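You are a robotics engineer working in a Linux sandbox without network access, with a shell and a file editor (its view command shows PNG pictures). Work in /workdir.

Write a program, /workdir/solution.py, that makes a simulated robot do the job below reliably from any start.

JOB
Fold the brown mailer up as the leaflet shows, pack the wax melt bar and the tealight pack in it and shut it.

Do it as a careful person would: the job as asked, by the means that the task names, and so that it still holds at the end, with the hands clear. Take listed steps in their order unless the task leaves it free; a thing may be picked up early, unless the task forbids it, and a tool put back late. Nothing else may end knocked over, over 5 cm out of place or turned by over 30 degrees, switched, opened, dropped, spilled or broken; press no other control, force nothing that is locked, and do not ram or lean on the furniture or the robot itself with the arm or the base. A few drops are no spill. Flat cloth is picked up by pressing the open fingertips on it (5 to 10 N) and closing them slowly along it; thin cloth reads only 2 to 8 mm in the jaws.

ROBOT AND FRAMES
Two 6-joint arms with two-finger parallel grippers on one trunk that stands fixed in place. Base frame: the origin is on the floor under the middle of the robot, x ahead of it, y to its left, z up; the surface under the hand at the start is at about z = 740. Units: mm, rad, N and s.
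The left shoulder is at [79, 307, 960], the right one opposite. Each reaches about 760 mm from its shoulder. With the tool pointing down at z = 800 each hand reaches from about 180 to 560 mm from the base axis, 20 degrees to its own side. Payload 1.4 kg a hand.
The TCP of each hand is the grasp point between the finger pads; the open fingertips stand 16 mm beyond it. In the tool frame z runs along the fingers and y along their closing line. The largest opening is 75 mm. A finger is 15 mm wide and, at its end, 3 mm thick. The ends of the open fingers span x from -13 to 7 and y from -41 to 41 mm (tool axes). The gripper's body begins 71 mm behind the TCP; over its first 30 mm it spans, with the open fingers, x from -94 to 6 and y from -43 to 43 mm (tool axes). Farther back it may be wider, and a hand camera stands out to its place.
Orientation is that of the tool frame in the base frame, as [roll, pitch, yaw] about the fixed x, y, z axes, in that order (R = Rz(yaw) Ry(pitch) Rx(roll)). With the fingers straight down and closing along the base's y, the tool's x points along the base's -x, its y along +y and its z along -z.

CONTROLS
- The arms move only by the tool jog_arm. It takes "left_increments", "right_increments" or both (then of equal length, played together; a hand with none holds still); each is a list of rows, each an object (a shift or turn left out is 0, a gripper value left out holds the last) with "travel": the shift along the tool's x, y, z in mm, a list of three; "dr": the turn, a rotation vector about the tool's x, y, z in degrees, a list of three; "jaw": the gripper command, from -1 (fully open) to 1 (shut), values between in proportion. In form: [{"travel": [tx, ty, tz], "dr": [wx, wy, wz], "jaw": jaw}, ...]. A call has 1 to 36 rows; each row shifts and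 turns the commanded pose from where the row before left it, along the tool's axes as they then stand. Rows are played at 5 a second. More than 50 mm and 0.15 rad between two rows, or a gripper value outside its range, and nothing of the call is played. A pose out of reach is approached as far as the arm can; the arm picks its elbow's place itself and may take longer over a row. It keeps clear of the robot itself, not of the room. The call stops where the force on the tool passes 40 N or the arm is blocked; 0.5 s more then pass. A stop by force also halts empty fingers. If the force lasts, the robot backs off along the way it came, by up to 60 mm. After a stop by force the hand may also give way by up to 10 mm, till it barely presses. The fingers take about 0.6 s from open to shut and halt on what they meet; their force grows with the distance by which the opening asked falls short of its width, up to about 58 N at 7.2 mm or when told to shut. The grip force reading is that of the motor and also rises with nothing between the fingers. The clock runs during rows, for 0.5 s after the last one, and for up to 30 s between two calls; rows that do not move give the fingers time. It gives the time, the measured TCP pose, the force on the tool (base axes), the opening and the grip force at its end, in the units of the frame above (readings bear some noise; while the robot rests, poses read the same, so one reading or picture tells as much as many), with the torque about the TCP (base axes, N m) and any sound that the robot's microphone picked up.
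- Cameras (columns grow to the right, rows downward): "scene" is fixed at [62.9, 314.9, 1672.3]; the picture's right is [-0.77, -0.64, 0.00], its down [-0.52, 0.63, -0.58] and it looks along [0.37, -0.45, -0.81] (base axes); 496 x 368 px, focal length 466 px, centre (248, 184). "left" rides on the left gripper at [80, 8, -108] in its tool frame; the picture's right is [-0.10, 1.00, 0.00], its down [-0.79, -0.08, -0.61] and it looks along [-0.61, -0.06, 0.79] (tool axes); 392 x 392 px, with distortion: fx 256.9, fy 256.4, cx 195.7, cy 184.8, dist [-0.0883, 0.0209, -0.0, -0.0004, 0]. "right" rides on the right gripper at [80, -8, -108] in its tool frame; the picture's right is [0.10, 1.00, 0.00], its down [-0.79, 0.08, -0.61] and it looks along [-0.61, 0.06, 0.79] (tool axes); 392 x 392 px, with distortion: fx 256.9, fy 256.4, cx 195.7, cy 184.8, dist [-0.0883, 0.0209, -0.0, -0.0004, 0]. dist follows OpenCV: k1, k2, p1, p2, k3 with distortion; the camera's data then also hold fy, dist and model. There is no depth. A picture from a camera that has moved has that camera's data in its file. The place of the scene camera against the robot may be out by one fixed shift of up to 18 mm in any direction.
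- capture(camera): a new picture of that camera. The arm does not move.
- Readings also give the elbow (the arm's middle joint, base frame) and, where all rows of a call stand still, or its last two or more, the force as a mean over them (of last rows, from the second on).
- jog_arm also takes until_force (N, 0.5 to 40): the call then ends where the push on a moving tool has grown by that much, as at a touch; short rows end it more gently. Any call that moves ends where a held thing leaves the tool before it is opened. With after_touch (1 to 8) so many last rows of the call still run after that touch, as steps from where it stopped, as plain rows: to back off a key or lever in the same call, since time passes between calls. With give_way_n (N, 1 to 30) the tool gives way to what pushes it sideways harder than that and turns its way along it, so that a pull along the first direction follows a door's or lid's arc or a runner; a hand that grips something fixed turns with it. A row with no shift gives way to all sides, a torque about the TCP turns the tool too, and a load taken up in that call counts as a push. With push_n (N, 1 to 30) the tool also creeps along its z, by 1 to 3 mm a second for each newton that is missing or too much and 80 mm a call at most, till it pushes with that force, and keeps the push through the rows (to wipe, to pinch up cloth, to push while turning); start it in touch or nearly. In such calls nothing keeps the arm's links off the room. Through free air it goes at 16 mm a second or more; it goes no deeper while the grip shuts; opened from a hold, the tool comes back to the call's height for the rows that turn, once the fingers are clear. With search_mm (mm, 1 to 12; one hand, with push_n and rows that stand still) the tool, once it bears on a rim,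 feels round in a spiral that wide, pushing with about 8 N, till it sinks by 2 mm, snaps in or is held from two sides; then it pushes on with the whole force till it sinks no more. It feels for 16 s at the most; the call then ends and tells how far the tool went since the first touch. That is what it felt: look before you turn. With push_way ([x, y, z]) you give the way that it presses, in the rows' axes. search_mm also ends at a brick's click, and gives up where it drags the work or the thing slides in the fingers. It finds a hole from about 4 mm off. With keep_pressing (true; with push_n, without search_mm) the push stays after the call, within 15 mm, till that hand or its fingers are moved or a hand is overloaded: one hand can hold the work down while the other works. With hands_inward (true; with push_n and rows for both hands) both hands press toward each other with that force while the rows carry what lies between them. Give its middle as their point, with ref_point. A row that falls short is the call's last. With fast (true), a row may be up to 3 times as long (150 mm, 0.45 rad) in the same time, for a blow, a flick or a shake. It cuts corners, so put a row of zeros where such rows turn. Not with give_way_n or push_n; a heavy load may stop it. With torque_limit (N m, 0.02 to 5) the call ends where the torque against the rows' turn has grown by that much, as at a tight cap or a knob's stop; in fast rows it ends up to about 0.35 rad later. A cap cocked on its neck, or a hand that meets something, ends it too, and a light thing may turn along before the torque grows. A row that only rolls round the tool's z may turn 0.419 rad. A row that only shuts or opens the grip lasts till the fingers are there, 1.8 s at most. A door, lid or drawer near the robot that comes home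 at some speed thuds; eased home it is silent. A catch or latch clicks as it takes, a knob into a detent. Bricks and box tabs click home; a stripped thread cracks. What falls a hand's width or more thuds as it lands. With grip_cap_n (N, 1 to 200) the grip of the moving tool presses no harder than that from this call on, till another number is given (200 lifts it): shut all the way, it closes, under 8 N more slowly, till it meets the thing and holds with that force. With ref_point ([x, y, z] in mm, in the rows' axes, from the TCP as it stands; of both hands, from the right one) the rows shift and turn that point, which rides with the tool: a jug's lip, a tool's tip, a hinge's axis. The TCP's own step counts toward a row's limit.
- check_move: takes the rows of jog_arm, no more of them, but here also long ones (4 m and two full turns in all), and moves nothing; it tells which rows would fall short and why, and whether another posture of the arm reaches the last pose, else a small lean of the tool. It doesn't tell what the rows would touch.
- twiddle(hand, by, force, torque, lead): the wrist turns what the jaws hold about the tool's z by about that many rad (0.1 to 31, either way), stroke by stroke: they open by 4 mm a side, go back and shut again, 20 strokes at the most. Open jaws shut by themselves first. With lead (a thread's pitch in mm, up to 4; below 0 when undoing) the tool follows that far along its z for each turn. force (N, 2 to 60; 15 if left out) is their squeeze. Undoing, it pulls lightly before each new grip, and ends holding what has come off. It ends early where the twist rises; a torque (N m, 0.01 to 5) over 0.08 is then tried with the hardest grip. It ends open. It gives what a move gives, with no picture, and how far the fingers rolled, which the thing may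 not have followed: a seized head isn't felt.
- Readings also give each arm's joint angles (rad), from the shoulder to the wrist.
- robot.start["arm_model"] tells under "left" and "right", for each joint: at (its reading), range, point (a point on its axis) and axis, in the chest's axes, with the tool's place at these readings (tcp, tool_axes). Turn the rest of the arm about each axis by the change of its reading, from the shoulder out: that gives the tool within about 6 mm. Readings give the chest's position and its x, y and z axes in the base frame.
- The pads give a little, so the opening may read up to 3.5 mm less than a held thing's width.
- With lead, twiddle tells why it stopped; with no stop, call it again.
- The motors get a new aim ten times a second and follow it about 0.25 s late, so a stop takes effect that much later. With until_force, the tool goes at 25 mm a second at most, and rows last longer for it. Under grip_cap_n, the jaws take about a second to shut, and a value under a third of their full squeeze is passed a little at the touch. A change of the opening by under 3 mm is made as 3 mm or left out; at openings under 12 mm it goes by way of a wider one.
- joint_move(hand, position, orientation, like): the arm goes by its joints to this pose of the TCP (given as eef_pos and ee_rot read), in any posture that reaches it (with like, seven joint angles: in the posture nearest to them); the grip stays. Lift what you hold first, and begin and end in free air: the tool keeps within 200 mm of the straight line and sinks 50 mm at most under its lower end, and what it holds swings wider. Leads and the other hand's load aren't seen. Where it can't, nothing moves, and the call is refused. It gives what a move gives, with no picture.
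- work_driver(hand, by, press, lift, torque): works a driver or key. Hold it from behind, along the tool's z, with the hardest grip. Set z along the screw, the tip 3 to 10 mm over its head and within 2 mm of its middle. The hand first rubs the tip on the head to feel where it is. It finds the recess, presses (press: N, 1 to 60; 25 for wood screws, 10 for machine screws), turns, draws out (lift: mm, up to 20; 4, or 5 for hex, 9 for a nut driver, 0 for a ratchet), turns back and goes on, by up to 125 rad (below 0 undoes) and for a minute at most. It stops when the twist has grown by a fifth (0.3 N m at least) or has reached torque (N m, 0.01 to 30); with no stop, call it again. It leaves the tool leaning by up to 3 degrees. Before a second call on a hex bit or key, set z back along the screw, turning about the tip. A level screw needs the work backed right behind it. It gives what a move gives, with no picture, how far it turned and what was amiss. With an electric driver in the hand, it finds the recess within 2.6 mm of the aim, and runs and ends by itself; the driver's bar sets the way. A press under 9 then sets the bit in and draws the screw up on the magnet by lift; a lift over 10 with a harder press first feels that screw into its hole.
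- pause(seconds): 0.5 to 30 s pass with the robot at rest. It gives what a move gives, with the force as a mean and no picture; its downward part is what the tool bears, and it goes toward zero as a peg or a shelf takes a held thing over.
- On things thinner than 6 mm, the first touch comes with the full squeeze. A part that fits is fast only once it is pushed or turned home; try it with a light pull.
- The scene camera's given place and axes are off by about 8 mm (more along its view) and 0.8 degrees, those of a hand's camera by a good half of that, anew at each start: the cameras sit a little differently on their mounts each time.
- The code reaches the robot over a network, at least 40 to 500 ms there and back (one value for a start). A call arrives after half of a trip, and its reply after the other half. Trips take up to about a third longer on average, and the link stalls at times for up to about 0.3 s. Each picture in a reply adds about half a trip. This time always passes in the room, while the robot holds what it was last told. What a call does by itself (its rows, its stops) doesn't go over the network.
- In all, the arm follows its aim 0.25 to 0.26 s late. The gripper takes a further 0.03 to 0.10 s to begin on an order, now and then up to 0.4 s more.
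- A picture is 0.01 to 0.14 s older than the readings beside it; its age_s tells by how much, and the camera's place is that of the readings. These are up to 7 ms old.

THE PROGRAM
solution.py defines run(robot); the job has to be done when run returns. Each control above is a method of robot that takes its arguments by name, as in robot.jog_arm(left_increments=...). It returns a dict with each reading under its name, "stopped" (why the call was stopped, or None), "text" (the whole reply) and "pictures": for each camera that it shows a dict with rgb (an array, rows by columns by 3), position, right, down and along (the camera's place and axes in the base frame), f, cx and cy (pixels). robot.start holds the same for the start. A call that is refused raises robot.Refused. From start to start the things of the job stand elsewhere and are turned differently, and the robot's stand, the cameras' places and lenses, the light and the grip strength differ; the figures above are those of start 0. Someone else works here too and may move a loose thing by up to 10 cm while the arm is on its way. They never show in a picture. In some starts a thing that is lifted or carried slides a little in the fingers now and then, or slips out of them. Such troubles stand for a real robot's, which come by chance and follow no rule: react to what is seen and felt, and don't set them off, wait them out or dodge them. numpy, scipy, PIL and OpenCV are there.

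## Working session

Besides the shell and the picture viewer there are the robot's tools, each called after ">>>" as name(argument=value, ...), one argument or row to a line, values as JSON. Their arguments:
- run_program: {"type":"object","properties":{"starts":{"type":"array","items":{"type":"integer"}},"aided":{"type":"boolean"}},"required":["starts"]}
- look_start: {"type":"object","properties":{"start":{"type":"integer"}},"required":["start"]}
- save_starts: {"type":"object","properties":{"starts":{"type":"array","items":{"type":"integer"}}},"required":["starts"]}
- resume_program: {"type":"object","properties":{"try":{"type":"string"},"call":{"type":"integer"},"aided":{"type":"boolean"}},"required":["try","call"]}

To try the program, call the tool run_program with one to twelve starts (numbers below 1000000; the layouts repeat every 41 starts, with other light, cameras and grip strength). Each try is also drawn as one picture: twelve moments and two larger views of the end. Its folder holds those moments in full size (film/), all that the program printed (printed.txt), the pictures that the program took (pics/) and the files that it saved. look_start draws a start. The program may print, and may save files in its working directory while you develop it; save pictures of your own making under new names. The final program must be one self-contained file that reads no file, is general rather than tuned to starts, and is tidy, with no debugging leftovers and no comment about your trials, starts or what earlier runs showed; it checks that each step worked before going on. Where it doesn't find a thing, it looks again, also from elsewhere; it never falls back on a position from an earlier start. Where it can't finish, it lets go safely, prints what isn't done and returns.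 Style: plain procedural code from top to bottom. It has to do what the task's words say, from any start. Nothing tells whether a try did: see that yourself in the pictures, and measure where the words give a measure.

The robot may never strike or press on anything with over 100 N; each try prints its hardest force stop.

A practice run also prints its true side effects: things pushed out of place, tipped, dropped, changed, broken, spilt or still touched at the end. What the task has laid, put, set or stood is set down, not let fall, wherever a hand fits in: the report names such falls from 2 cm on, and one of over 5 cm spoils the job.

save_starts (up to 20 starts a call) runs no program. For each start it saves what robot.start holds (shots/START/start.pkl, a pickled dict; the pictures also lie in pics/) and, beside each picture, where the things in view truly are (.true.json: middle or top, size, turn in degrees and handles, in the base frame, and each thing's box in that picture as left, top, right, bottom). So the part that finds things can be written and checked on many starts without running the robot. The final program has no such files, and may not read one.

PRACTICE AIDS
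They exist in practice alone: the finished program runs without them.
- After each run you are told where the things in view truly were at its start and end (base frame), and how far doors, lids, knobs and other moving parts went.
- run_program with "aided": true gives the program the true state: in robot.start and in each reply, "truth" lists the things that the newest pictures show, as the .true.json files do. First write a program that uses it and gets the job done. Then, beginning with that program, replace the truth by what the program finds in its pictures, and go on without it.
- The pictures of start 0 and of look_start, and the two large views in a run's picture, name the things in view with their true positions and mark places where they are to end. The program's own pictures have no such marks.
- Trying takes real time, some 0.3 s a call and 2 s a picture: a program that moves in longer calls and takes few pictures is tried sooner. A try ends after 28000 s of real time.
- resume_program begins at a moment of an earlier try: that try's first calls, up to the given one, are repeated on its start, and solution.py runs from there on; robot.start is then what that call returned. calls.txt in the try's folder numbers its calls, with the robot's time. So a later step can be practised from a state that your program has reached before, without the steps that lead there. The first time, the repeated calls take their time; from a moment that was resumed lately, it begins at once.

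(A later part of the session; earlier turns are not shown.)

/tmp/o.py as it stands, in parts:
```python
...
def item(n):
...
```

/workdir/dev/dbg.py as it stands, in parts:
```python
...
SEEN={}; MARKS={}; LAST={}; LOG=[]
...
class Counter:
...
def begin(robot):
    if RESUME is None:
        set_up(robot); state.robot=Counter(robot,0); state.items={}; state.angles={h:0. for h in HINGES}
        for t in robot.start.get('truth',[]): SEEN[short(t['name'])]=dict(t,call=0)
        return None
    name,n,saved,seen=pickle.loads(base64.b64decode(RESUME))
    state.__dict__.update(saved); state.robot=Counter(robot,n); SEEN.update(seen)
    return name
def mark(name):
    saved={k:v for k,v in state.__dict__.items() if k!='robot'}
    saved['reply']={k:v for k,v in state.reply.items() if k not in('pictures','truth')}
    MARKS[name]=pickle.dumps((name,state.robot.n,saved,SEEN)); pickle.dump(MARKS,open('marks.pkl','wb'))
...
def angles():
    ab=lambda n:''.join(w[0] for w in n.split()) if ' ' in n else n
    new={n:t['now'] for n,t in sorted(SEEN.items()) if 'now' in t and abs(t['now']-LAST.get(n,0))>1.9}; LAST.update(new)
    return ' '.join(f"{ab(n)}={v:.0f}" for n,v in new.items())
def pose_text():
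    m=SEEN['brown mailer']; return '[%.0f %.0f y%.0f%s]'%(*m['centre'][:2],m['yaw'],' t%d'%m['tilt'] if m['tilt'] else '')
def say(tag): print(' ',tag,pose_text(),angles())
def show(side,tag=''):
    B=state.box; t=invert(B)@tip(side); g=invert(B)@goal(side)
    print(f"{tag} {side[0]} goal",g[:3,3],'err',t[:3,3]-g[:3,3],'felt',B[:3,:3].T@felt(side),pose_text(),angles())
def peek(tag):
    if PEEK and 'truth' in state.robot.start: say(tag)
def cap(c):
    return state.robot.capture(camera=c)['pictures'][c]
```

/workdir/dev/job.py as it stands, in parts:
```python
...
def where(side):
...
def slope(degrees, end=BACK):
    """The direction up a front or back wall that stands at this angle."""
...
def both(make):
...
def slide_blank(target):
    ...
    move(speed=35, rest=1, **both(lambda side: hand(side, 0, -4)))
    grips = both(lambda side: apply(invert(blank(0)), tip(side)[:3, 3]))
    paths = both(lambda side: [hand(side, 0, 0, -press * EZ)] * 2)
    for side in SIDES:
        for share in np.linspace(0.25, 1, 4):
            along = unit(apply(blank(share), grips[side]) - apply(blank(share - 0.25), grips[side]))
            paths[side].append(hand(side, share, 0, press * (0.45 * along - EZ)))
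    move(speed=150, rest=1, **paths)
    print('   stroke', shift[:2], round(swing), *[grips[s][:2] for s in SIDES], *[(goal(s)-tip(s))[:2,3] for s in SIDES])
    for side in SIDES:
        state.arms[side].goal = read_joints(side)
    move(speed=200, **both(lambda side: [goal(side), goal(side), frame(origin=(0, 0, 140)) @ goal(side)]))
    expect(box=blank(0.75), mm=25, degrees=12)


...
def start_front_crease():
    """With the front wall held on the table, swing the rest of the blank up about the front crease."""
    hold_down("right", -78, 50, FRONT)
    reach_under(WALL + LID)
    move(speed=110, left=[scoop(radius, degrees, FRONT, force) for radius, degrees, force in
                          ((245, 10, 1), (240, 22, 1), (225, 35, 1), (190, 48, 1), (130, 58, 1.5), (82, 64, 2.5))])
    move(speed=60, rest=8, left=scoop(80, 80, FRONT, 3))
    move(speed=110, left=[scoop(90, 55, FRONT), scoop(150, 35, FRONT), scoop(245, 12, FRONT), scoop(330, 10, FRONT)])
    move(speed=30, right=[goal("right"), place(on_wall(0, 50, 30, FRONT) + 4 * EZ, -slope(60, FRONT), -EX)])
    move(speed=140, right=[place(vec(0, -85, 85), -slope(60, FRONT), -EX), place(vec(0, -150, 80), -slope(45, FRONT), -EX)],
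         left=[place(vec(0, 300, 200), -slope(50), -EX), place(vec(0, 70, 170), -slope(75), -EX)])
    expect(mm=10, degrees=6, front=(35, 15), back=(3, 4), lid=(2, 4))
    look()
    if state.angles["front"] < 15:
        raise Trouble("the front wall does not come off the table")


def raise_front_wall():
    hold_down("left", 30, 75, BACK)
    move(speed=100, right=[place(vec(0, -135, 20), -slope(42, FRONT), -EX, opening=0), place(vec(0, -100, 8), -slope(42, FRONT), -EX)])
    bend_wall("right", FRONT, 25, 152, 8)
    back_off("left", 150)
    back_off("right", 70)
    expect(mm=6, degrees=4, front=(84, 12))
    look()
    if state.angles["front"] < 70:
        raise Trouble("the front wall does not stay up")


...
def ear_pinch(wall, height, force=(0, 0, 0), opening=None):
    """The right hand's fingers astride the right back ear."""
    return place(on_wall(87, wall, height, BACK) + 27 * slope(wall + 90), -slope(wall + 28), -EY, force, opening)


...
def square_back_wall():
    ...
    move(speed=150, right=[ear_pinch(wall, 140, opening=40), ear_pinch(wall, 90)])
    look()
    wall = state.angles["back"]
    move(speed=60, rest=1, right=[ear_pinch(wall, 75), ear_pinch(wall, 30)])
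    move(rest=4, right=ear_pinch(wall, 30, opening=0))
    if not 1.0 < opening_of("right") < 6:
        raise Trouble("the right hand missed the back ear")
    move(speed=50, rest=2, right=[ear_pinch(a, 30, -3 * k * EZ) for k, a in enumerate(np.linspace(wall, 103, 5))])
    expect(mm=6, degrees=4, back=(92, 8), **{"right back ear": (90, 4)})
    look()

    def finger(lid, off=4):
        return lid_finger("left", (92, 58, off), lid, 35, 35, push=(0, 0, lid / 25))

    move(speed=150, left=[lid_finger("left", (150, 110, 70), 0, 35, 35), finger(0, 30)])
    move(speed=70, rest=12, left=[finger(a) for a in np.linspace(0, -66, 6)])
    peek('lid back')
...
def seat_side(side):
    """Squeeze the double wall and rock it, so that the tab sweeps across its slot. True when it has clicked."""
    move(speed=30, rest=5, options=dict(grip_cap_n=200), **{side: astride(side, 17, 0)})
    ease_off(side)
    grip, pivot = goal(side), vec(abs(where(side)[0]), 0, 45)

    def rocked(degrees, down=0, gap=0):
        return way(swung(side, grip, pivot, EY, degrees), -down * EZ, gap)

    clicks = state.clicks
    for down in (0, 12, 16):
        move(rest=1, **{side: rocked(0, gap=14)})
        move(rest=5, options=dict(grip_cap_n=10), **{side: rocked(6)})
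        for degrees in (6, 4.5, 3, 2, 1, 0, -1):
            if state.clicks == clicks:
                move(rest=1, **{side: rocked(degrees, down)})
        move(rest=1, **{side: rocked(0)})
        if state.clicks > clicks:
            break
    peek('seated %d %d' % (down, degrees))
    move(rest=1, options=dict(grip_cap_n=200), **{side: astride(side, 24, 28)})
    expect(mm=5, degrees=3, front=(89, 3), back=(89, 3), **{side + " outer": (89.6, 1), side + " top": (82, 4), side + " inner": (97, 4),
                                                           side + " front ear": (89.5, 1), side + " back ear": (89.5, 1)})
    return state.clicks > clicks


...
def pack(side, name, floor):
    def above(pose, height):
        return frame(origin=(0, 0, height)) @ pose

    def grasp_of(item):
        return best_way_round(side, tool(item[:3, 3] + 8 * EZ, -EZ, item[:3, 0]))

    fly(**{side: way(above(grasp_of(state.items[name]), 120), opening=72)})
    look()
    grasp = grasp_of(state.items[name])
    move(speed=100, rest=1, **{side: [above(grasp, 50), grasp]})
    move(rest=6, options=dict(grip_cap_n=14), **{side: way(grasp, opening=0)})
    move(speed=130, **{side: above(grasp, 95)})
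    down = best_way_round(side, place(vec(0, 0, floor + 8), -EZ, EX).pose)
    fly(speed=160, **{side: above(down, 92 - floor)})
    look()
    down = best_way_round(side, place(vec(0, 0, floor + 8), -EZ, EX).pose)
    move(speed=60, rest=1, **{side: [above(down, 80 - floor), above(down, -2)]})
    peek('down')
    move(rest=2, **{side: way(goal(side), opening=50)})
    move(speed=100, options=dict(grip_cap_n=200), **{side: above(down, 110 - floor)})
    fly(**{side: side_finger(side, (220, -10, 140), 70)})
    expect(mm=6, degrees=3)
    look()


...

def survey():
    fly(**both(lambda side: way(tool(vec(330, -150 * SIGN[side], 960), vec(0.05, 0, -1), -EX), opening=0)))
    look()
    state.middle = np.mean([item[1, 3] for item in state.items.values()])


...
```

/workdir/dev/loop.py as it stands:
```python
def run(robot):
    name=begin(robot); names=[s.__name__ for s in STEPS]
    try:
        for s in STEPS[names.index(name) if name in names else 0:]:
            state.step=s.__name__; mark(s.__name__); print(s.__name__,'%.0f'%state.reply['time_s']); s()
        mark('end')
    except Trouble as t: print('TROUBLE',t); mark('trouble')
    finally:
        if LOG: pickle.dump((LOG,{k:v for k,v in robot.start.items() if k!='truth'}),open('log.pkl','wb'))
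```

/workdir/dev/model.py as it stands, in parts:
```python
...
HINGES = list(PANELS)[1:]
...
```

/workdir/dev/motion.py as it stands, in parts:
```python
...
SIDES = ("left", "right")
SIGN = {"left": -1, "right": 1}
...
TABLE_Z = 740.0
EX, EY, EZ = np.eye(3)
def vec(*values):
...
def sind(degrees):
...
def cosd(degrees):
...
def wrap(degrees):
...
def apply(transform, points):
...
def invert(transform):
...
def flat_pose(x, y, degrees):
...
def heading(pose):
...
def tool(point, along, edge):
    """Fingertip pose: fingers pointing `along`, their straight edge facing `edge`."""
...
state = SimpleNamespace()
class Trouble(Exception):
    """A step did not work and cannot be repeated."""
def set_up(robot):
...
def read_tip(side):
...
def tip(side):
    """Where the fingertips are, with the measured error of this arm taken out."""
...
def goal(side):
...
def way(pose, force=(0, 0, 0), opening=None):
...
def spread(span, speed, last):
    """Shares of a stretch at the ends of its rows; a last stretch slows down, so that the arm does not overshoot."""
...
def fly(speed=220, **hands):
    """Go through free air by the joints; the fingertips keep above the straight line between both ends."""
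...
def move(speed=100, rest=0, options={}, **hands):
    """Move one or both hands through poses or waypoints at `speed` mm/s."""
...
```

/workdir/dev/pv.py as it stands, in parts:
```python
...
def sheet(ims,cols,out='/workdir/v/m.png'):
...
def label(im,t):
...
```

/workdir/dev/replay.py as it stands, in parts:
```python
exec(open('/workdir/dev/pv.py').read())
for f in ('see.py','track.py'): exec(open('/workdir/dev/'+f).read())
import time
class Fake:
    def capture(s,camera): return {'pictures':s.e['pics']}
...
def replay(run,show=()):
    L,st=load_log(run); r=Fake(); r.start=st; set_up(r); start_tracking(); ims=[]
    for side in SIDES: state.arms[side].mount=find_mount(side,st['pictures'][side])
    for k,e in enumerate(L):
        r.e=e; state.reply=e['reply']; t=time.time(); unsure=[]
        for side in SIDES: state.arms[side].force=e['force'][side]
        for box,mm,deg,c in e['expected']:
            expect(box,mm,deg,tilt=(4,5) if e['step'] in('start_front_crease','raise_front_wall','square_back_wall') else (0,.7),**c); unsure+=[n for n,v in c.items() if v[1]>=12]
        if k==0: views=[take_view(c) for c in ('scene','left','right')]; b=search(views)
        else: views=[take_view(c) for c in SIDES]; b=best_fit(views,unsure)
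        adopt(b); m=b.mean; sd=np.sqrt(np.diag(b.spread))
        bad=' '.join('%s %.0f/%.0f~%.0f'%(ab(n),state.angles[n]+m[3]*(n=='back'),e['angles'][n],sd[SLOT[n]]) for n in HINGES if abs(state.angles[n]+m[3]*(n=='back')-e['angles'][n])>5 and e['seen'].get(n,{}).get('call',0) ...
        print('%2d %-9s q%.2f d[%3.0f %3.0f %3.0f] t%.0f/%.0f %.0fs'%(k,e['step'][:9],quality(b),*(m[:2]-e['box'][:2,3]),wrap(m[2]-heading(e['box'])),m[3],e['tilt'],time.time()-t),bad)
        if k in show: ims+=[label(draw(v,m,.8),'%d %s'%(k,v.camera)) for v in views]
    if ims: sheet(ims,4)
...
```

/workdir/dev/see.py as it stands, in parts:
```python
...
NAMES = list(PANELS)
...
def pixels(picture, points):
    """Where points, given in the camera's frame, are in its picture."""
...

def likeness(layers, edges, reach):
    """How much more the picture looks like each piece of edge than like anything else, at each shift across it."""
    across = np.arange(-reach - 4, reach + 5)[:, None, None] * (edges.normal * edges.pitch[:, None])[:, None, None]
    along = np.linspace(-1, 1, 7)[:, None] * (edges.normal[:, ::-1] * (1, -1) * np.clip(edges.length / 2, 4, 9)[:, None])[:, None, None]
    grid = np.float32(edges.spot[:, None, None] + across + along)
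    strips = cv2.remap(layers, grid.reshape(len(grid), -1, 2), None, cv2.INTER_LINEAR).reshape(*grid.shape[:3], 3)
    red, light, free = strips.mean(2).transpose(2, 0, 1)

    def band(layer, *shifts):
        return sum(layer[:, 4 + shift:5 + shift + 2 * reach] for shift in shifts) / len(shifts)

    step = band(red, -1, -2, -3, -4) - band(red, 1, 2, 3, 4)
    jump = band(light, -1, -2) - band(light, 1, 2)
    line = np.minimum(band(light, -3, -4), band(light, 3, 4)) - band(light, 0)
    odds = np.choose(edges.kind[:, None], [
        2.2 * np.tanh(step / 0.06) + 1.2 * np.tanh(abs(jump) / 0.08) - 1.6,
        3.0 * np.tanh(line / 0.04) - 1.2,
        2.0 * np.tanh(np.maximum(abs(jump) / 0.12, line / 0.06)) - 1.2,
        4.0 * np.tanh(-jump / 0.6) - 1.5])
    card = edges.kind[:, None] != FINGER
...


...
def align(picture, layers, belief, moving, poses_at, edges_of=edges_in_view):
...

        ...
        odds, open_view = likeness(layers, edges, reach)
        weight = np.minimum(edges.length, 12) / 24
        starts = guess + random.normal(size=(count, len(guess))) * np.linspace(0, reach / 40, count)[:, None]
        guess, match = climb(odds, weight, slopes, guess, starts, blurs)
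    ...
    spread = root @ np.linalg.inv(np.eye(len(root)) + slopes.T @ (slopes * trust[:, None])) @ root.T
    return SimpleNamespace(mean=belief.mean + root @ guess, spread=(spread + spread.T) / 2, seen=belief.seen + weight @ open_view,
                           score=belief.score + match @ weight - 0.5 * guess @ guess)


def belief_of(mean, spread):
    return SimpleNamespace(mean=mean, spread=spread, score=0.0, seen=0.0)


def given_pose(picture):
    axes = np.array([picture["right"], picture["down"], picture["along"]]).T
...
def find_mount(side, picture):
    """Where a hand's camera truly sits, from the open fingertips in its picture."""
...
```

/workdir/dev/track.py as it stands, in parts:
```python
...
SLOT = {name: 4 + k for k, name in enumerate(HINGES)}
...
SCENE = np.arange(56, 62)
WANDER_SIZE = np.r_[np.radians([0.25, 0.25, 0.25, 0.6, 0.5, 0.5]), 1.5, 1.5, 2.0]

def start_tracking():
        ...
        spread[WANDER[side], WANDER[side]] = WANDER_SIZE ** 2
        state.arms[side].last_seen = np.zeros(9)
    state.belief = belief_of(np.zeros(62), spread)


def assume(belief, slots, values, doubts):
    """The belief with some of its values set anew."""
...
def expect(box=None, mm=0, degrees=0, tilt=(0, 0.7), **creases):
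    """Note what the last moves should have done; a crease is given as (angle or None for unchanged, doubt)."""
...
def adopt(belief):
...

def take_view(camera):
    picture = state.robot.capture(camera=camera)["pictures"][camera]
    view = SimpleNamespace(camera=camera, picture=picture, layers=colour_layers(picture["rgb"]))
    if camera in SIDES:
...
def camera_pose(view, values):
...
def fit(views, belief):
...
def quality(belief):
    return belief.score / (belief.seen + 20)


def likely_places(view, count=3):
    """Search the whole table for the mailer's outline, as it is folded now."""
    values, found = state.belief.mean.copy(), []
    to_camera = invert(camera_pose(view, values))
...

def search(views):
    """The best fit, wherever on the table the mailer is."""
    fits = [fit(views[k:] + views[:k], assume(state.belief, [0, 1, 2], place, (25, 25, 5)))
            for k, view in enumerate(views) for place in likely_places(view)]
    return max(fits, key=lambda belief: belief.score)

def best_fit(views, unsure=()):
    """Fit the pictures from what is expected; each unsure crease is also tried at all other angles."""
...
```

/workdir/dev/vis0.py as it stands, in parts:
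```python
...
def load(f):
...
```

```bash
cd /workdir/dev; python3 - <<'P'
s=open('see.py').read()
s=s.replace('''        weight = np.minimum(edges.length, 12) / 24
''','''        weight = np.minimum(edges.length, 12) / 24 / crowding(edges)
''')
s=s.replace('''    return SimpleNamespace(mean=belief.mean + root @ guess, spread=(spread + spread.T) / 2, seen=belief.seen + weight @ open_view,
                           score=belief.score + match @ weight - 0.5 * guess @ guess)


def belief_of(mean, spread):
    return SimpleNamespace(mean=mean, spread=spread, score=0.0, seen=0.0)
''','''    return SimpleNamespace(mean=belief.mean + root @ guess, spread=(spread + spread.T) / 2,
                           score=belief.score + match @ weight - 0.5 * guess @ guess,
                           seen=belief.seen + np.bincount(edges.panel, weight * open_view, len(NAMES)),
                           matched=belief.matched + np.bincount(edges.panel, weight * match, len(NAMES)))


def belief_of(mean, spread):
    return SimpleNamespace(mean=mean, spread=spread, score=0.0, seen=np.zeros(len(NAMES)), matched=np.zeros(len(NAMES)))
''')
s=s.replace('''def likeness(layers''','''def crowding(edges):
    """How many pieces of edge fall on the same line of the picture as each one."""
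    apart = edges.spot[:, None] - edges.spot
    across, along = (apart * edges.normal).sum(2), (apart * edges.normal[:, ::-1] * (1, -1)).sum(2)
    overlap = np.clip(0.5 + (edges.length[:, None] / 2 - abs(along)) / edges.length, 0, 1) * np.minimum(edges.length[:, None] / edges.length, 1)
    return np.maximum((overlap * np.exp(-(across / 3.5 / edges.pitch) ** 2) * (edges.normal @ edges.normal.T) ** 2).sum(0), 1)


def likeness(layers''')
open('see.py','w').write(s)
t=open('track.py').read()
t=t.replace("return belief.score / (belief.seen + 20)","return belief.score / (belief.seen.sum() + 20)")
t=t[:t.index('def best_fit')]+'''def best_fit(views, prior):
    """Fit the pictures from what is expected; a panel that was to move far, or is not where it should be, is tried elsewhere too."""
    best = max(fit(views, prior), fit(views[::-1], prior), key=lambda belief: belief.score)
    for number, name in enumerate(HINGES, 1):
        expected, before = prior.mean[SLOT[name]], state.last_angles[name]
        angles = list(np.linspace(before, expected, int(abs(expected - before) / 20) + 1))[:-1]
        if best.seen[number] > 3 and best.matched[number] < 0.1 * best.seen[number] and quality(best) > 0.1:
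            angles += [expected - 20, expected + 20]
        for angle in angles:
            trial = assume(prior, SLOT[name], angle, 10)
            found = fit(views, trial)
            if found.score > best.score + 3:
                found.score -= 2
                prior, best = trial, found
    return best
'''
open('track.py','w').write(t)
r=open('replay.py').read()
r=r.replace("b=best_fit(views,unsure)","state.belief.spread[:20,:20]+=np.diag([1.2,1.2,.6,.3]+[1.2]*16)**2; b=best_fit(views,state.belief)").replace("adopt(b); m=b.mean;","adopt(b); state.last_angles=dict(state.angles); m=b.mean;")
r=r.replace("print('%2d %-9s","if bad or quality(b)<.3 or abs(m[:2]-e['box'][:2,3]).max()>6 or time.time()-t>2.5: print('%2d %-9s")
open('replay.py','w').write(r)
P
for r in $(ls -d ../runs/086* | xargs -n1 basename); do echo == $r; python3 replay.py $r | cut -c1-130; done
```

```text
== 086_start1
 0 survey    q0.70 d[  6   0  -1] t-0/0 5s 
24 square_ba q-0.27 d[-15   1   0] t0/47 0s 
== 086_start35
 0 survey    q0.83 d[ -3   1   0] t-0/0 6s 
 8 raise_fro q0.43 d[  0   0  -1] t16/14 1s back 24/14~1 flap 29/66~6 lfe -0/-9~3 rfe -0/-9~3 rlw -13/0~3
 9 raise_bac q0.48 d[ -2  -1  -1] t-0/0 0s flap 26/66~2 lfe -0/-9~4 rfe -0/-9~3
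10 raise_bac q0.44 d[ -2  -3  -1] t0/0 1s lid 7/-0~3 flap 31/61~4 lfe -0/-9~4 rfe -2/-9~2 rlw -6/0~2
11 turn_mail q0.40 d[ -2  -4  -0] t0/0 1s lid 7/-0~3 flap 33/61~3 lfe -0/-9~4
12 turn_mail q0.49 d[  1   0  -1] t-0/0 0s flap 36/61~3
13 turn_mail q0.57 d[ -2   1  -1] t-0/0 0s flap 36/61~4 lfe -2/-9~3
25 square_ba q0.57 d[ -1   0   1] t1/0 1s rbe 90/82~3
28 roll_righ q0.42 d[  3  -1  -0] t-0/0 3s 
31 pack_teal q0.51 d[  3  -2  -0] t-0/0 0s lbe 103/89~3
32 pack_wax  q0.46 d[  3  -2  -0] t-0/0 0s lbe 104/89~3
33 pack_wax  q-0.14 d[-12  17  14] t-0/0 0s lbe 104/90~3 lfe 117/90~2
34 pack_wax  q0.30 d[ -2   2   1] t-0/0 1s lbe 104/90~3 rt 85/80~4 ri 94/99~3
35 crease_wi q0.47 d[ -2   2   0] t-0/0 0s lbe 104/90~3
36 crease_wi q0.56 d[  1   2  -1] t0/0 1s lfe 117/89~3 llw 65/57~6
37 fold_wing q-0.00 d[ 21  15  13] t0/0 1s lfe 117/90~3 llw 108/58~9 rlw 100/56~10
38 shut_lid  q-0.27 d[ 17  19  12] t0/0 0s lid -28/-22~2 flap 67/56~2 lbe 105/90~4 llw 103/58~3 rlw 105/56~4
39 shut_lid  q-0.24 d[ 95  -5   3] t-0/7 1s lid 58/2~3 flap 72/78~5 lbe 105/90~4 lt 82/91~4 li 97/89~4 llw 103/58~2 rlw 105/54~2
== 086_start8
 0 survey    q0.74 d[  3  -2  -0] t-0/0 6s 
```

```bash
cd /workdir/dev; python3 replay.py 086_start35 7 8 9 37 | tail -1
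```

```text
39 shut_lid  q-0.24 d[ 95  -5   3] t-0/7 1s lid 58/2~3 flap 72/78~5 lbe 105/90~4 lt 82/91~4 li 97/89~4 llw 103/58~2 rlw 105/54~2
```

View /workdir/v/m.png

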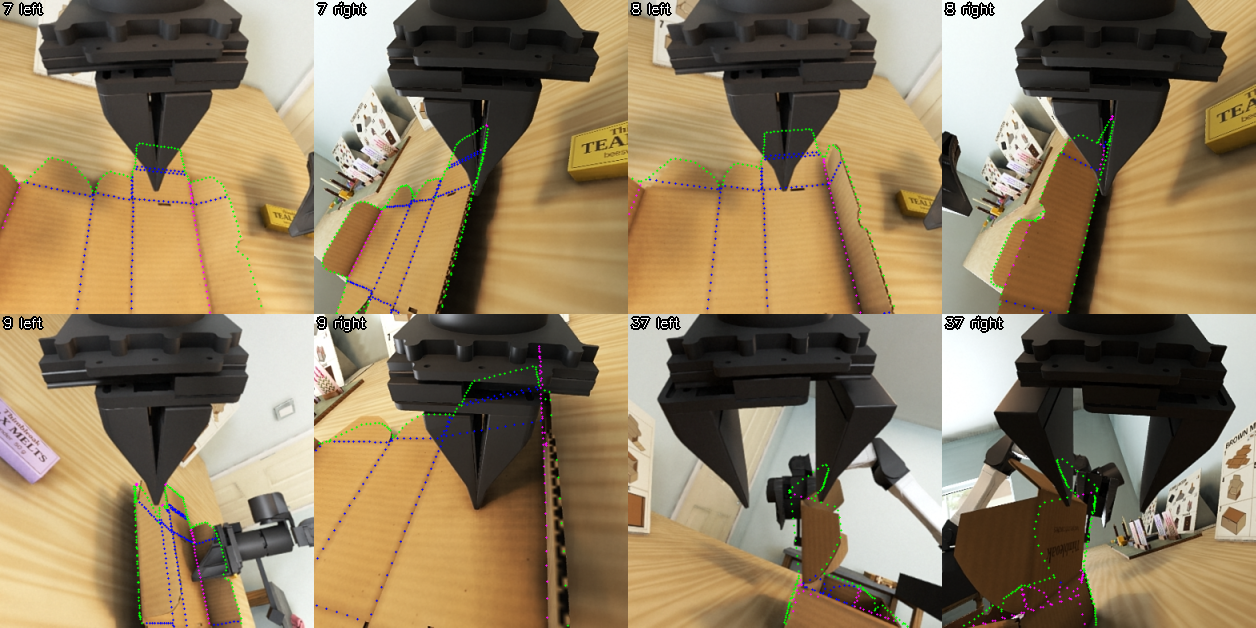

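```bash
cd /workdir/dev; python3 - <<'P'
t=open('track.py').read()
t=t[:t.index('def best_fit')]+'''def best_fit(views, prior):
    """Fit the pictures from what is expected; a panel that was to move far, or is not where it should be, is tried elsewhere too."""
    best = max(fit(views, prior), fit(views[::-1], prior), key=lambda belief: belief.score)
    for number, name in enumerate(HINGES, 1):
        expected, before = prior.mean[SLOT[name]], state.last_angles[name]
        trials = [(angle, 3) for angle in np.linspace(before, expected, int(abs(expected - before) / 20) + 1)[:-1]]
        if name not in state.locked and best.seen[number] > 3 and best.matched[number] < 0.1 * best.seen[number] < quality(best) * best.seen[number]:
            trials += [(expected - 20, 6), (expected + 20, 6)]
        for angle, margin in trials:
            trial = assume(prior, SLOT[name], angle, 10)
            found = fit(views, trial)
            if found.score > best.score + margin and found.matched[number] > 0.3 * found.seen[number]:
                prior, best = trial, found
    return best


def widened(belief, mm, degrees, crease):
    spread = belief.spread.copy()
    spread[:20, :20] += np.diag([mm, mm, degrees, crease / 4] + [crease * (name not in state.locked) for name in HINGES]) ** 2
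    return belief_of(belief.mean, spread)


def look(*cameras):
    """Find the mailer and the hands' errors anew; where the mailer is not as expected, look farther."""
    views = [take_view(camera) for camera in cameras or SIDES]
    prior = widened(state.belief, 1.2, 0.6, 1.2)
    best = best_fit(views, prior)
    if quality(best) < SURE:
        views += [take_view(camera) for camera in ("left", "right", "scene") if camera not in (cameras or SIDES)]
        prior = widened(state.belief, 1.2, 0.6, 1.2)
        best = max((best_fit(views, start) for start in (prior, widened(prior, 25, 10, 4))), key=lambda belief: belief.score)
    if quality(best) < SURE:
        found = search(views[::-1], widened(prior, 0, 0, 4))
        best = max(best, best_fit(views, assume(prior, [0, 1, 2], found.mean[:3], (8, 8, 3))), key=lambda belief: belief.score)
    state.views = views
    report(views, best)
    if quality(best) < LOST:
        raise Trouble("the mailer is not to be seen as it should be")
    adopt(best)
    state.last_angles = dict(state.angles)


def find_item(view, name):
    """The place of a thing that lies on the table, from its colour and size; None if it is not fully in view."""
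    red, green, blue = np.log(cv2.GaussianBlur(view.picture["rgb"].astype(np.float32), (0, 0), 1.0) + 6).transpose(2, 0, 1)
    pass
'''
t=t.replace('''def likely_places(view, count=3):
    """Search the whole table for the mailer's outline, as it is folded now."""
    values, found = state.belief.mean.copy(), []''','''def likely_places(view, prior, count=3):
    """Search the whole table for the mailer's outline, as it is folded now."""
    values, found = prior.mean.copy(), []''')
t=t.replace('''def search(views):''','''def search(views, prior):''').replace("assume(state.belief, [0, 1, 2], place, (25, 25, 5))","assume(prior, [0, 1, 2], place, (25, 25, 5))").replace("likely_places(view)]","likely_places(view, prior)]")
t=t.replace("    state.belief = belief_of(np.zeros(62), spread)\n","    adopt(belief_of(np.zeros(62), spread))\n    state.last_angles, state.locked = dict(state.angles), set()\n")
t=t.replace("WANDER_SIZE = ","SURE, LOST = 0.28, 0.12\nWANDER_SIZE = ")
open('track.py','w').write(t)
P
cat > it.py <<'P'
exec(open('/workdir/dev/pv.py').read())
import json
rows=[];ims=[]
for n in range(40):
    st=pickle.load(open('/workdir/shots/%d/start.pkl'%n,'rb'))
    for cam in ('left','right','scene'):
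        c=st['pictures'][cam]; f=glob.glob('/workdir/shots/%d/pics/*%s.true.json'%(n,cam))
        tr=json.load(open(f[0])); tr=tr if isinstance(tr,list) else tr.get('things',tr)
        for t in tr:
            if t['name'] in('wax melt bar','tealight pack') or 'pane' in t['name']:
                b=t.get('box') or t.get('picture_box')
                if n==0 and cam=='scene': print(t)
                if b is None: continue
                l,tp,r,bt=[int(v) for v in b]; l=max(l,0);tp=max(tp,0)
                crop=c['rgb'][tp:bt,l:r]
                if crop.size>900 and cam!='scene' and t['name'] in('wax melt bar','tealight pack'): ims.append(cv2.resize(crop[:,:,::-1],(80,60)))
sheet(ims[:96],12)
P
python3 it.py
```

```text
{'name': 'wax melt bar', 'centre': [420.0, 176.0, 749.0], 'size': [100.0, 42.0, 18.0], 'yaw': -83.0, 'tilt': 0, 'foot_top_z': [740.0, 758.0], 'box': [134, 299, 182, 354]}
{'name': 'tealight pack', 'centre': [465.0, -420.0, 749.0], 'size': [120.0, 42.0, 19.0], 'yaw': -99.0, 'tilt': 0, 'foot_top_z': [740.0, 759.0], 'box': [288, 125, 332, 161]}
{'name': 'lavender pane', 'centre': [603.0, 370.0, 807.0], 'size': [87.0, 3.0, 112.0], 'yaw': -90.0, 'tilt': 0, 'foot_top_z': [751.0, 863.0], 'box': [0, 304, 42, 360]}
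{'name': 'heather pane', 'centre': [603.0, 495.0, 807.0], 'size': [87.0, 3.0, 112.0], 'yaw': -90.0, 'tilt': 0, 'foot_top_z': [751.0, 863.0]}
```

View /workdir/v/m.png

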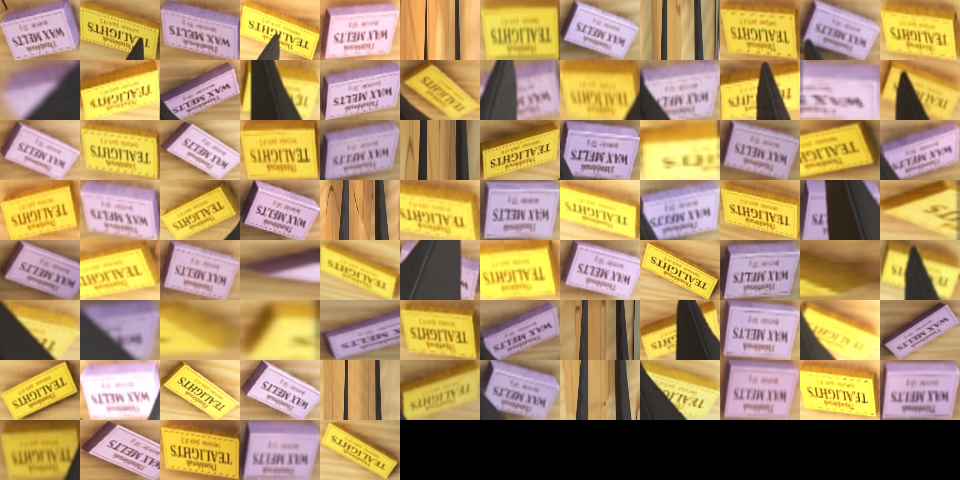

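```bash
cd /workdir/dev; python3 - <<'P'
t=open('track.py').read()
t=t[:t.index('def find_item')]+'''def top_view(view, height):
    """The picture's log colours as they lie on a level plane, at 2 mm a pixel, and where that plane is in view."""
    x, y = np.meshgrid(np.arange(200, 700, 2.0), np.arange(-620, 620, 2.0))
    points = apply(invert(camera_pose(view, state.belief.mean)), np.dstack([x, y, np.full_like(x, height)]))
    spots = np.float32(np.where(points[..., 2:] > 30, pixels(view.picture, points), -9))
    logs = np.log(cv2.GaussianBlur(view.picture["rgb"].astype(np.float32), (0, 0), 0.8) + 6)
    flat = cv2.remap(logs, spots, None, cv2.INTER_LINEAR)
    return flat, flat.min(2) > 1.7, np.dstack([x, y])


def find_item(view, name):
    """How well, and where, an item's colour and size show in a picture."""
    length, width, height = ITEMS[name]
    flat, seen, places = top_view(view, TABLE_Z + height / 2)
    red, green, blue = flat.transpose(2, 0, 1)
    wood = seen & (red - green > 0.05) & (green - blue > 0.15) & (green > 4.2)
    if wood.sum() < 500:
        return 0.0, None
    warm, yellow = (layer - np.median(layer[wood]) for layer in (red - green, green - blue))
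    if name == "tealight pack":
        mask = yellow - 2.5 * warm > 0.3
    else:
        mask = (yellow < -0.25) & (red + blue - 2 * green > 0.06)
    mask = cv2.morphologyEx(np.float32(mask & seen & (green > 4.0)), cv2.MORPH_CLOSE, np.ones((5, 5)))
    across, down = np.meshgrid(np.arange(-80, 81, 2.0), np.arange(-80, 81, 2.0))
    best = (0.0, None)
    for degrees in np.arange(0, 180, 2.0):
        outside = np.maximum(abs(across * cosd(degrees) + down * sind(degrees)) - length / 2,
                             abs(down * cosd(degrees) - across * sind(degrees)) - width / 2)
        inner, ring = np.clip(0.5 - outside / 8, 0, 1), np.clip(1 - abs(outside - 10) / 8, 0, 1)
        _, score, _, (column, row) = cv2.minMaxLoc(cv2.filter2D(mask, -1, inner / inner.sum() - ring / ring.sum()))
        if score > best[0]:
            best = score, flat_pose(*places[row, column], degrees)
    return best
'''
t=t.replace("SURE, LOST","ITEMS = {\"tealight pack\": (120, 42, 19), \"wax melt bar\": (100, 42, 18)}\nSURE, LOST",1)
open('track.py','w').write(t)
P
cat > it.py <<'P'
exec(open('/workdir/dev/replay.py').read().split("if __name__")[0])
import json
for n in range(0,40):
    st=pickle.load(open('/workdir/shots/%d/start.pkl'%n,'rb')); r=Fake(); r.start=st; r.e={'pics':st['pictures']}; set_up(r); start_tracking()
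    T={}
    for f in glob.glob('/workdir/shots/%d/pics/*.true.json'%n):
        tr=json.load(open(f)); tr=tr if isinstance(tr,list) else tr.get('things',tr); T.update({t['name']:t for t in tr})
    for s in SIDES: state.arms[s].mount=invert(read_tip(s))@given_pose(st['pictures'][s])
    out='%2d'%n
    for name,cams in (('wax melt bar',('left','scene')),('tealight pack',('right','scene'))):
        out+=' |'
        for cam in cams:
            sc,p=find_item(take_view(cam),name)
            if p is None or name not in T: out+='  -             '; continue
            out+=' %.2f %3.0f %3.0f%s'%(sc,np.linalg.norm(p[:2,3]-T[name]['centre'][:2]),(heading(p)-T[name]['yaw']+90)%180-90,'   ')
    print(out)
P
time python3 it.py
```

```text
 0 | 0.88  16  -3    0.96  19   1    | 0.92   8   1    0.75  22  -1   
 1 | 0.84  16   4    0.45  41 -40    | 0.93  15   2    0.96  19   0   
 2 | 0.92   6   1    0.80  15  -3    | 0.97  20  -1    0.97  13  -1   
 3 | 0.98  40   5    0.76 251  31    | 0.98   9  -3    0.68 850  -1   
 4 | 0.95  22   0    0.95  17   0    | 0.97  23   2    0.93  31   0   
 5 | 0.40 289 -10    0.84  22   0    | 0.91  21   0    0.98  15   0   
 6 | 0.82  17  -4    0.61  30   2    | 0.47  22   0    0.92  27   2   
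 7 | 0.83  11  -1    0.93  39   1    | 0.95  10   1    0.88  59   3   
 8 | 0.62  43  -3    0.87  16  -1    | 0.93  26   4    0.98   5   0   
 9 | 0.80  34 -16    0.89  31   0    | 0.67  23  -1    0.26  14  75   
10 | 0.61 275   9    0.95  13   1    | 0.76  12  -4    0.96  14   0   
11 | 0.97  32  -1    0.93  14   1    | 0.98   6   1    0.06 860 -87   
12 | 0.95  19   3    0.74 441  37    | 0.98   8   1    0.93  31  -1   
13 | 0.85  26   3    0.89  15  -1    | 0.98  13  -2    0.01 783  52   
14 | 0.83  12   0    0.84   7   0    | 0.44  49 -90    0.77 372  74   
15 | 0.97  12   0    0.15 196  14    | 0.72  18   0    0.98   0   0   
16 | 0.80  18  -1    0.22 743  -7    | 0.97  22  -1    0.98  12  -1   
17 | 0.85  10   4    0.17 227  14    | 0.85  36   3    0.97   8   1   
18 | 0.94  15   1    0.83  51   1    | 0.88  13   1    0.93  22  -1   
19 | 0.93  28  -2    0.78  10   0    | 0.95  15  -3    0.68  23  23   
20 | 0.86  21  -5    0.87  16   1    | 0.95  31  -6    0.54 767  86   
21 | 0.55  63 -74    0.89  33  -2    | 0.36  54 -38    0.84 777  30   
22 | 0.87  13  -2    0.73  29   6    | 0.86  38  -3    0.96  22   1   
23 | 0.97  21  -1    0.65  26  -9    | 0.97  30  -6    0.98   9   0   
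24 | 0.42  33 -87    0.97  19   1    | 0.95  12   0    0.93  16   2   
25 | 0.97  12  -1    0.85  46   1    | 0.97  18  -4    0.97  32   0   
26 | 0.94  21   2    0.91  22   0    | 0.66  24  -4    0.50 888 -88   
27 | 0.27  24  79    0.91  29   1    | 0.38  45 -29    0.94  26  -1   
28 | 0.60  30 -44    0.88  13   0    | 0.27  75 -90    0.98  11   0   
29 | 0.61  17  -1    0.50 401  87    | 0.98  11   2    0.97  20   0   
30 | 0.79   7   1    0.72  36  -1    | 0.57  20   0    0.64  37  10   
31 | 0.96  16   2    0.87  58   0    | 0.60  21 -21    0.44 892  13   
32 | 0.92  16   0    0.73 528 -40    | 0.97  22   2    0.98  25   0   
33 | 0.63  15   3    0.83  14  -1    | 0.96  16  -4    0.79   9  -2   
34 | 0.95  26  -3    0.76 462  25    | 0.96   8   0    0.96  22   0   
35 | 0.90  10  -1    0.88  15   1    | 0.65  10 -19    0.88  19  -1   
36 | 0.94  17  -1    0.82  25   1    | 0.98  13   1    0.62 966  -1   
37 | 0.93   9   0    0.87   5   0    | 0.93  25   4    0.65 834 -12   
38 | 0.87  17  -4    0.86  46  -2    | 0.96  19   1    0.96  20  -1   
39 | 0.85   4  -4    0.86  19   0    | 0.97   1  -1    0.17  35   7   
real	1m14.323s
user	1m13.949s
sys	0m0.699s
```

```bash
cd /workdir/dev; cat > it2.py <<'P'
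exec(open('/workdir/dev/replay.py').read().split("if __name__")[0])
ims=[]
for n,name,cam in ((3,'wax melt bar','scene'),(12,'wax melt bar','scene'),(34,'wax melt bar','scene'),(10,'wax melt bar','left'),(21,'tealight pack','scene'),(14,'tealight pack','scene'),(3,'tealight pack','scene'),(37,'tealight pack','scene')):
    st=pickle.load(open('/workdir/shots/%d/start.pkl'%n,'rb')); r=Fake(); r.start=st; r.e={'pics':st['pictures']}; set_up(r); start_tracking()
    for s in SIDES: state.arms[s].mount=invert(read_tip(s))@given_pose(st['pictures'][s])
    v=take_view(cam); sc,p=find_item(v,name); im=v.picture['rgb'][:,:,::-1].copy()
    u=pixels(v.picture,apply(invert(camera_pose(v,state.belief.mean)),p[:3,3]+9*EZ)); cv2.circle(im,(int(u[0]),int(u[1])),14,(0,0,255),2)
    ims.append(label(cv2.resize(im,(300,240)),'%d %s %.2f'%(n,name[:3],sc)))
sheet(ims,4)
P
python3 it2.py
```

```text
(no output)
```

View /workdir/v/m.png

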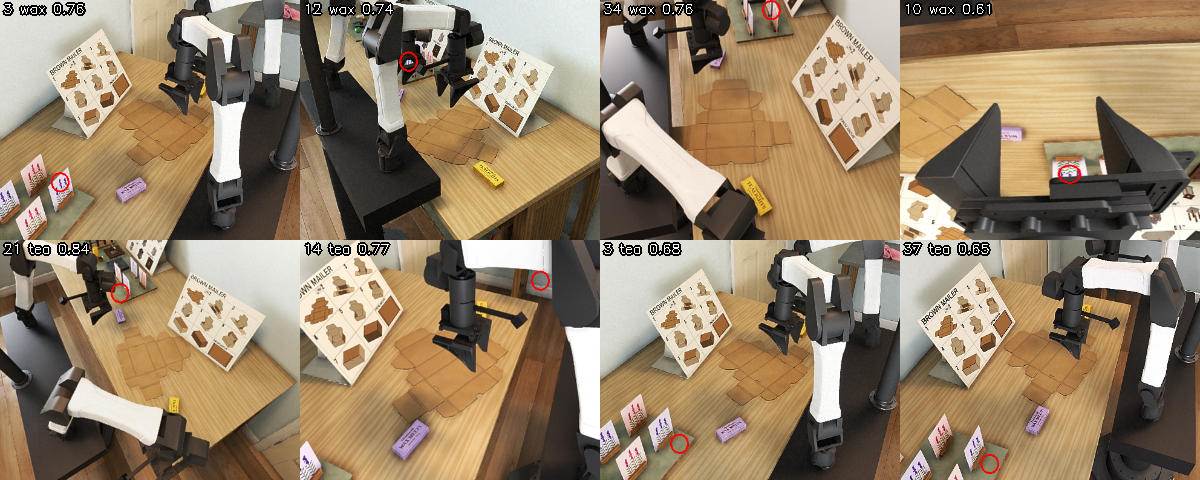

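```bash
cd /workdir/dev; python3 - <<'P'
t=open('track.py').read()
t=t.replace("mask = yellow - 2.5 * warm > 0.3","mask = (yellow - 2.5 * warm > 0.3) & (yellow > 0.15)")
t=t.replace('''    across, down = np.meshgrid''','''    foreign = np.float32(seen & (green > 4.2) & ((yellow < -0.2) | (warm < -0.12)) | (mask > 0))
    across, down = np.meshgrid''')
t=t.replace('''        _, score, _, (column, row) = cv2.minMaxLoc(cv2.filter2D(mask, -1, inner / inner.sum() - ring / ring.sum()))
''','''        match = cv2.filter2D(mask, -1, inner / inner.sum()) - cv2.filter2D(foreign, -1, ring / ring.sum())
        _, score, _, (column, row) = cv2.minMaxLoc(match)
''').replace("np.arange(0, 180, 2.0)","np.arange(0, 180, 3.0)")
open('track.py','w').write(t)
t=open('it.py').read()
t=t.replace("    print(out)","    pass").replace("            out+=' %.2f","            R.append((sc,np.linalg.norm(p[:2,3]-T[name]['centre'][:2]),abs((heading(p)-T[name]['yaw']+90)%180-90),n,name,cam)); out+=' %.2f").replace("for n in range","R=[]\nfor n in range")
t+='''
for r in sorted(R,reverse=True):
    if r[0]>.35 and (r[1]>60 or r[2]>10): print('%.2f %.0f %.0f'%r[:3],*r[3:])
print([sum(r[0]>k for r in R) for k in (.5,.6,.7,.8,.9)],len(R))
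'''
open('it.py','w').write(t)
P
python3 it.py
```

```text
0.73 34 17 9 wax melt bar left
0.65 10 19 35 tealight pack right
0.64 13 11 34 wax melt bar scene
0.58 441 37 12 wax melt bar scene
0.58 12 13 29 wax melt bar left
0.56 49 12 18 wax melt bar scene
0.55 59 74 21 wax melt bar left
0.54 32 33 28 wax melt bar left
0.45 41 40 1 wax melt bar scene
0.38 48 88 14 tealight pack right
0.38 16 22 19 tealight pack scene
0.38 32 28 27 tealight pack right
0.37 44 78 10 wax melt bar left
0.36 50 37 21 tealight pack right
[133, 120, 111, 90, 63] 160
```

```bash
cd /workdir/dev; python3 - <<'P'
t=open('track.py').read()
t=t.replace('''def take_view(camera):
    picture = state.robot.capture(camera=camera)["pictures"][camera]
''','''def take_view(camera, picture=None):
    picture = picture or state.robot.capture(camera=camera)["pictures"][camera]
''')
t=t.replace("        state.arms[side].last_seen = np.zeros(9)\n","        state.arms[side].last_seen = np.zeros(9)\n        state.arms[side].mount = invert(read_tip(side)) @ given_pose(state.reply[\"pictures\"][side])\n")
t=t.replace("    state.last_angles, state.locked = dict(state.angles), set()","    state.last_angles, state.locked, state.items = dict(state.angles), set(), {}")
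t+='''

def note_items(views, least=0.6):
    """Keep the best sighting of each item that still lies outside."""
    for name in ITEMS:
        score, pose = max((find_item(view, name) for view in views), key=lambda found: found[0])
        if score > least:
            state.items[name] = pose
'''
open('track.py','w').write(t)

j=open('job.py').read()
j=j[:j.index('def survey():')]+'''def overlook(side, y):
    return way(tool(vec(390, y, 930), vec(0.15, 0, -1), -EX), opening=75)


def survey():
    """Find the blank and the items, and learn how the hands' cameras sit."""
    first = [take_view(camera, picture) for camera, picture in state.reply["pictures"].items()]
    fly(**both(lambda side: overlook(side, -170 * SIGN[side])))
    views = [take_view(camera) for camera in ("scene", *SIDES)]
    for view in views[1:]:
        state.arms[view.camera].mount = find_mount(view.camera, view.picture)
    found = search([view for view in first if view.camera == "scene"] + views, state.belief)
    report(views, found)
    if quality(found) < SURE:
        raise Trouble("the blank is not to be found")
    adopt(found)
    note_items(first + views)
    state.middle = np.mean([item[1, 3] for item in state.items.values()])


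'''+j[j.index('STEPS = '):]
j=j.replace("    print('   stroke', shift[:2], round(swing), *[grips[s][:2] for s in SIDES], *[(goal(s)-tip(s))[:2,3] for s in SIDES])\n","")
j=j.replace("expect(mm=10, degrees=6, front=(35, 15)","expect(mm=10, degrees=6, tilt=(5, 5), front=(35, 15)").replace("expect(mm=6, degrees=4, front=(84, 12))","expect(mm=6, degrees=4, tilt=(8, 5), front=(82, 10), back=(2, 3))")
j=j.replace('''expect(mm=6, degrees=4, back=(92, 8), **{"right back ear": (90, 4)})''','''expect(mm=6, degrees=4, tilt=(2, 4), back=(92, 8), **{"right back ear": (90, 4)})''')
j=j.replace("-slope(wall + 28), -EY, force, opening)","-slope(wall + 40), -EY, force, opening)")
j=j.replace('''    return state.clicks > clicks
''','''    if state.clicks > clicks:
        state.locked |= {"front", "back"} | {f"{side} {part}" for part in ("outer", "top", "inner", "front ear", "back ear")}
    return state.clicks > clicks
''')
j=j.replace('''    look()
    grasp = grasp_of(state.items[name])
''','''    note_items([take_view(side)])
    report_item(name)
    grasp = grasp_of(state.items[name])
''')
j=j.replace("    move(speed=130, **{side: above(grasp, 95)})","    move(speed=130, **{side: above(grasp, 110)})").replace("above(down, 92 - floor)","above(down, 105 - floor)")
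open('job.py','w').write(j)

d=open('dbg.py').read()
d=d.replace("set_up(robot); state.robot=Counter(robot,0); state.items={}; state.angles={h:0. for h in HINGES}","set_up(robot); state.robot=Counter(robot,0); start_tracking()")
d=d.replace("if k!='robot'}","if k not in('robot','views')}")
d=d.replace("def peek(tag):\n    if PEEK and 'truth' in state.robot.start: say(tag)","def peek(tag):\n    if PEEK and 'truth' in state.robot.start: say('  .'+tag)")
d+='''ab=lambda n:''.join(w[0] for w in n.split()) if ' ' in n else n
def report(views,b):
    m=b.mean; text='  L%d c%d q%.2f%s'%(len(LOG),state.robot.n,quality(b),'*'*(len(views)>2))
    if 'truth' in state.robot.start:
        t=SEEN['brown mailer']; d=(*(m[:2]-t['centre'][:2]),wrap(m[2]-t['yaw']))
        bad=' '.join('%s~%.0f'%(ab(n),m[SLOT[n]]+m[3]*(n=='back')) for n in HINGES if n in SEEN and SEEN[n]['call']>state.robot.n-3 and abs(m[SLOT[n]]+m[3]*(n=='back')-SEEN[n]['now'])>6)
        print(text,pose_text(),angles(),*(['| d[%.0f %.0f %.0f]'%d] if max(abs(d[0]),abs(d[1]),2*abs(d[2]))>6 else []),*(['|',bad] if bad else []))
    else:
        new={n:m[SLOT[n]] for n in HINGES if abs(m[SLOT[n]]-LAST.get(n,0))>4}; LAST.update(new)
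        print(text,'[%.0f %.0f y%.0f]'%tuple(m[:3]),' '.join('%s=%.0f'%(ab(n),v) for n,v in new.items()))
    vs=[]
    for v in views:
        p=dict(v.picture); p['rgb']=cv2.imencode('.png',np.ascontiguousarray(p['rgb']))[1]; vs.append(dict(camera=v.camera,picture=p,joints=getattr(v,'joints',None)))
    LOG.append(dict(step=state.step,call=state.robot.n,views=vs,seen=dict(SEEN),prior=(state.belief.mean,np.float32(state.belief.spread)),mean=m,locked=set(state.locked),last=dict(state.last_angles),mounts={s:state.arms[s].mount for s in SIDES}))
def report_item(name):
    p=state.items[name]; t=SEEN.get(name)
    print('  item',p[:2,3],round(heading(p)),*(('d',p[:2,3]-t['centre'][:2],round((heading(p)-t['yaw']+90)%180-90)) if t else ()))
'''
open('dbg.py','w').write(d)
l=open('loop.py').read()
l=l.replace("{k:v for k,v in robot.start.items() if k!='truth'}","{k:v for k,v in state.arms.items()}").replace("print(s.__name__,'%.0f'%state.reply['time_s'])","print(s.__name__,'%.0f c%d'%(state.reply['time_s'],state.robot.n))")
open('loop.py','w').write(l)
P
cat > B <<'P'
#!/bin/bash
cd /workdir/dev; ./b.sh "$@" motion.py model.py see.py track.py dbg.py job.py loop.py; python3 -m pyflakes ../solution.py 2>/dev/null | head; python3 -c "compile(open('../solution.py').read(),'s','exec')"
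P
chmod +x B; ./B
```

```text
(no output)
```

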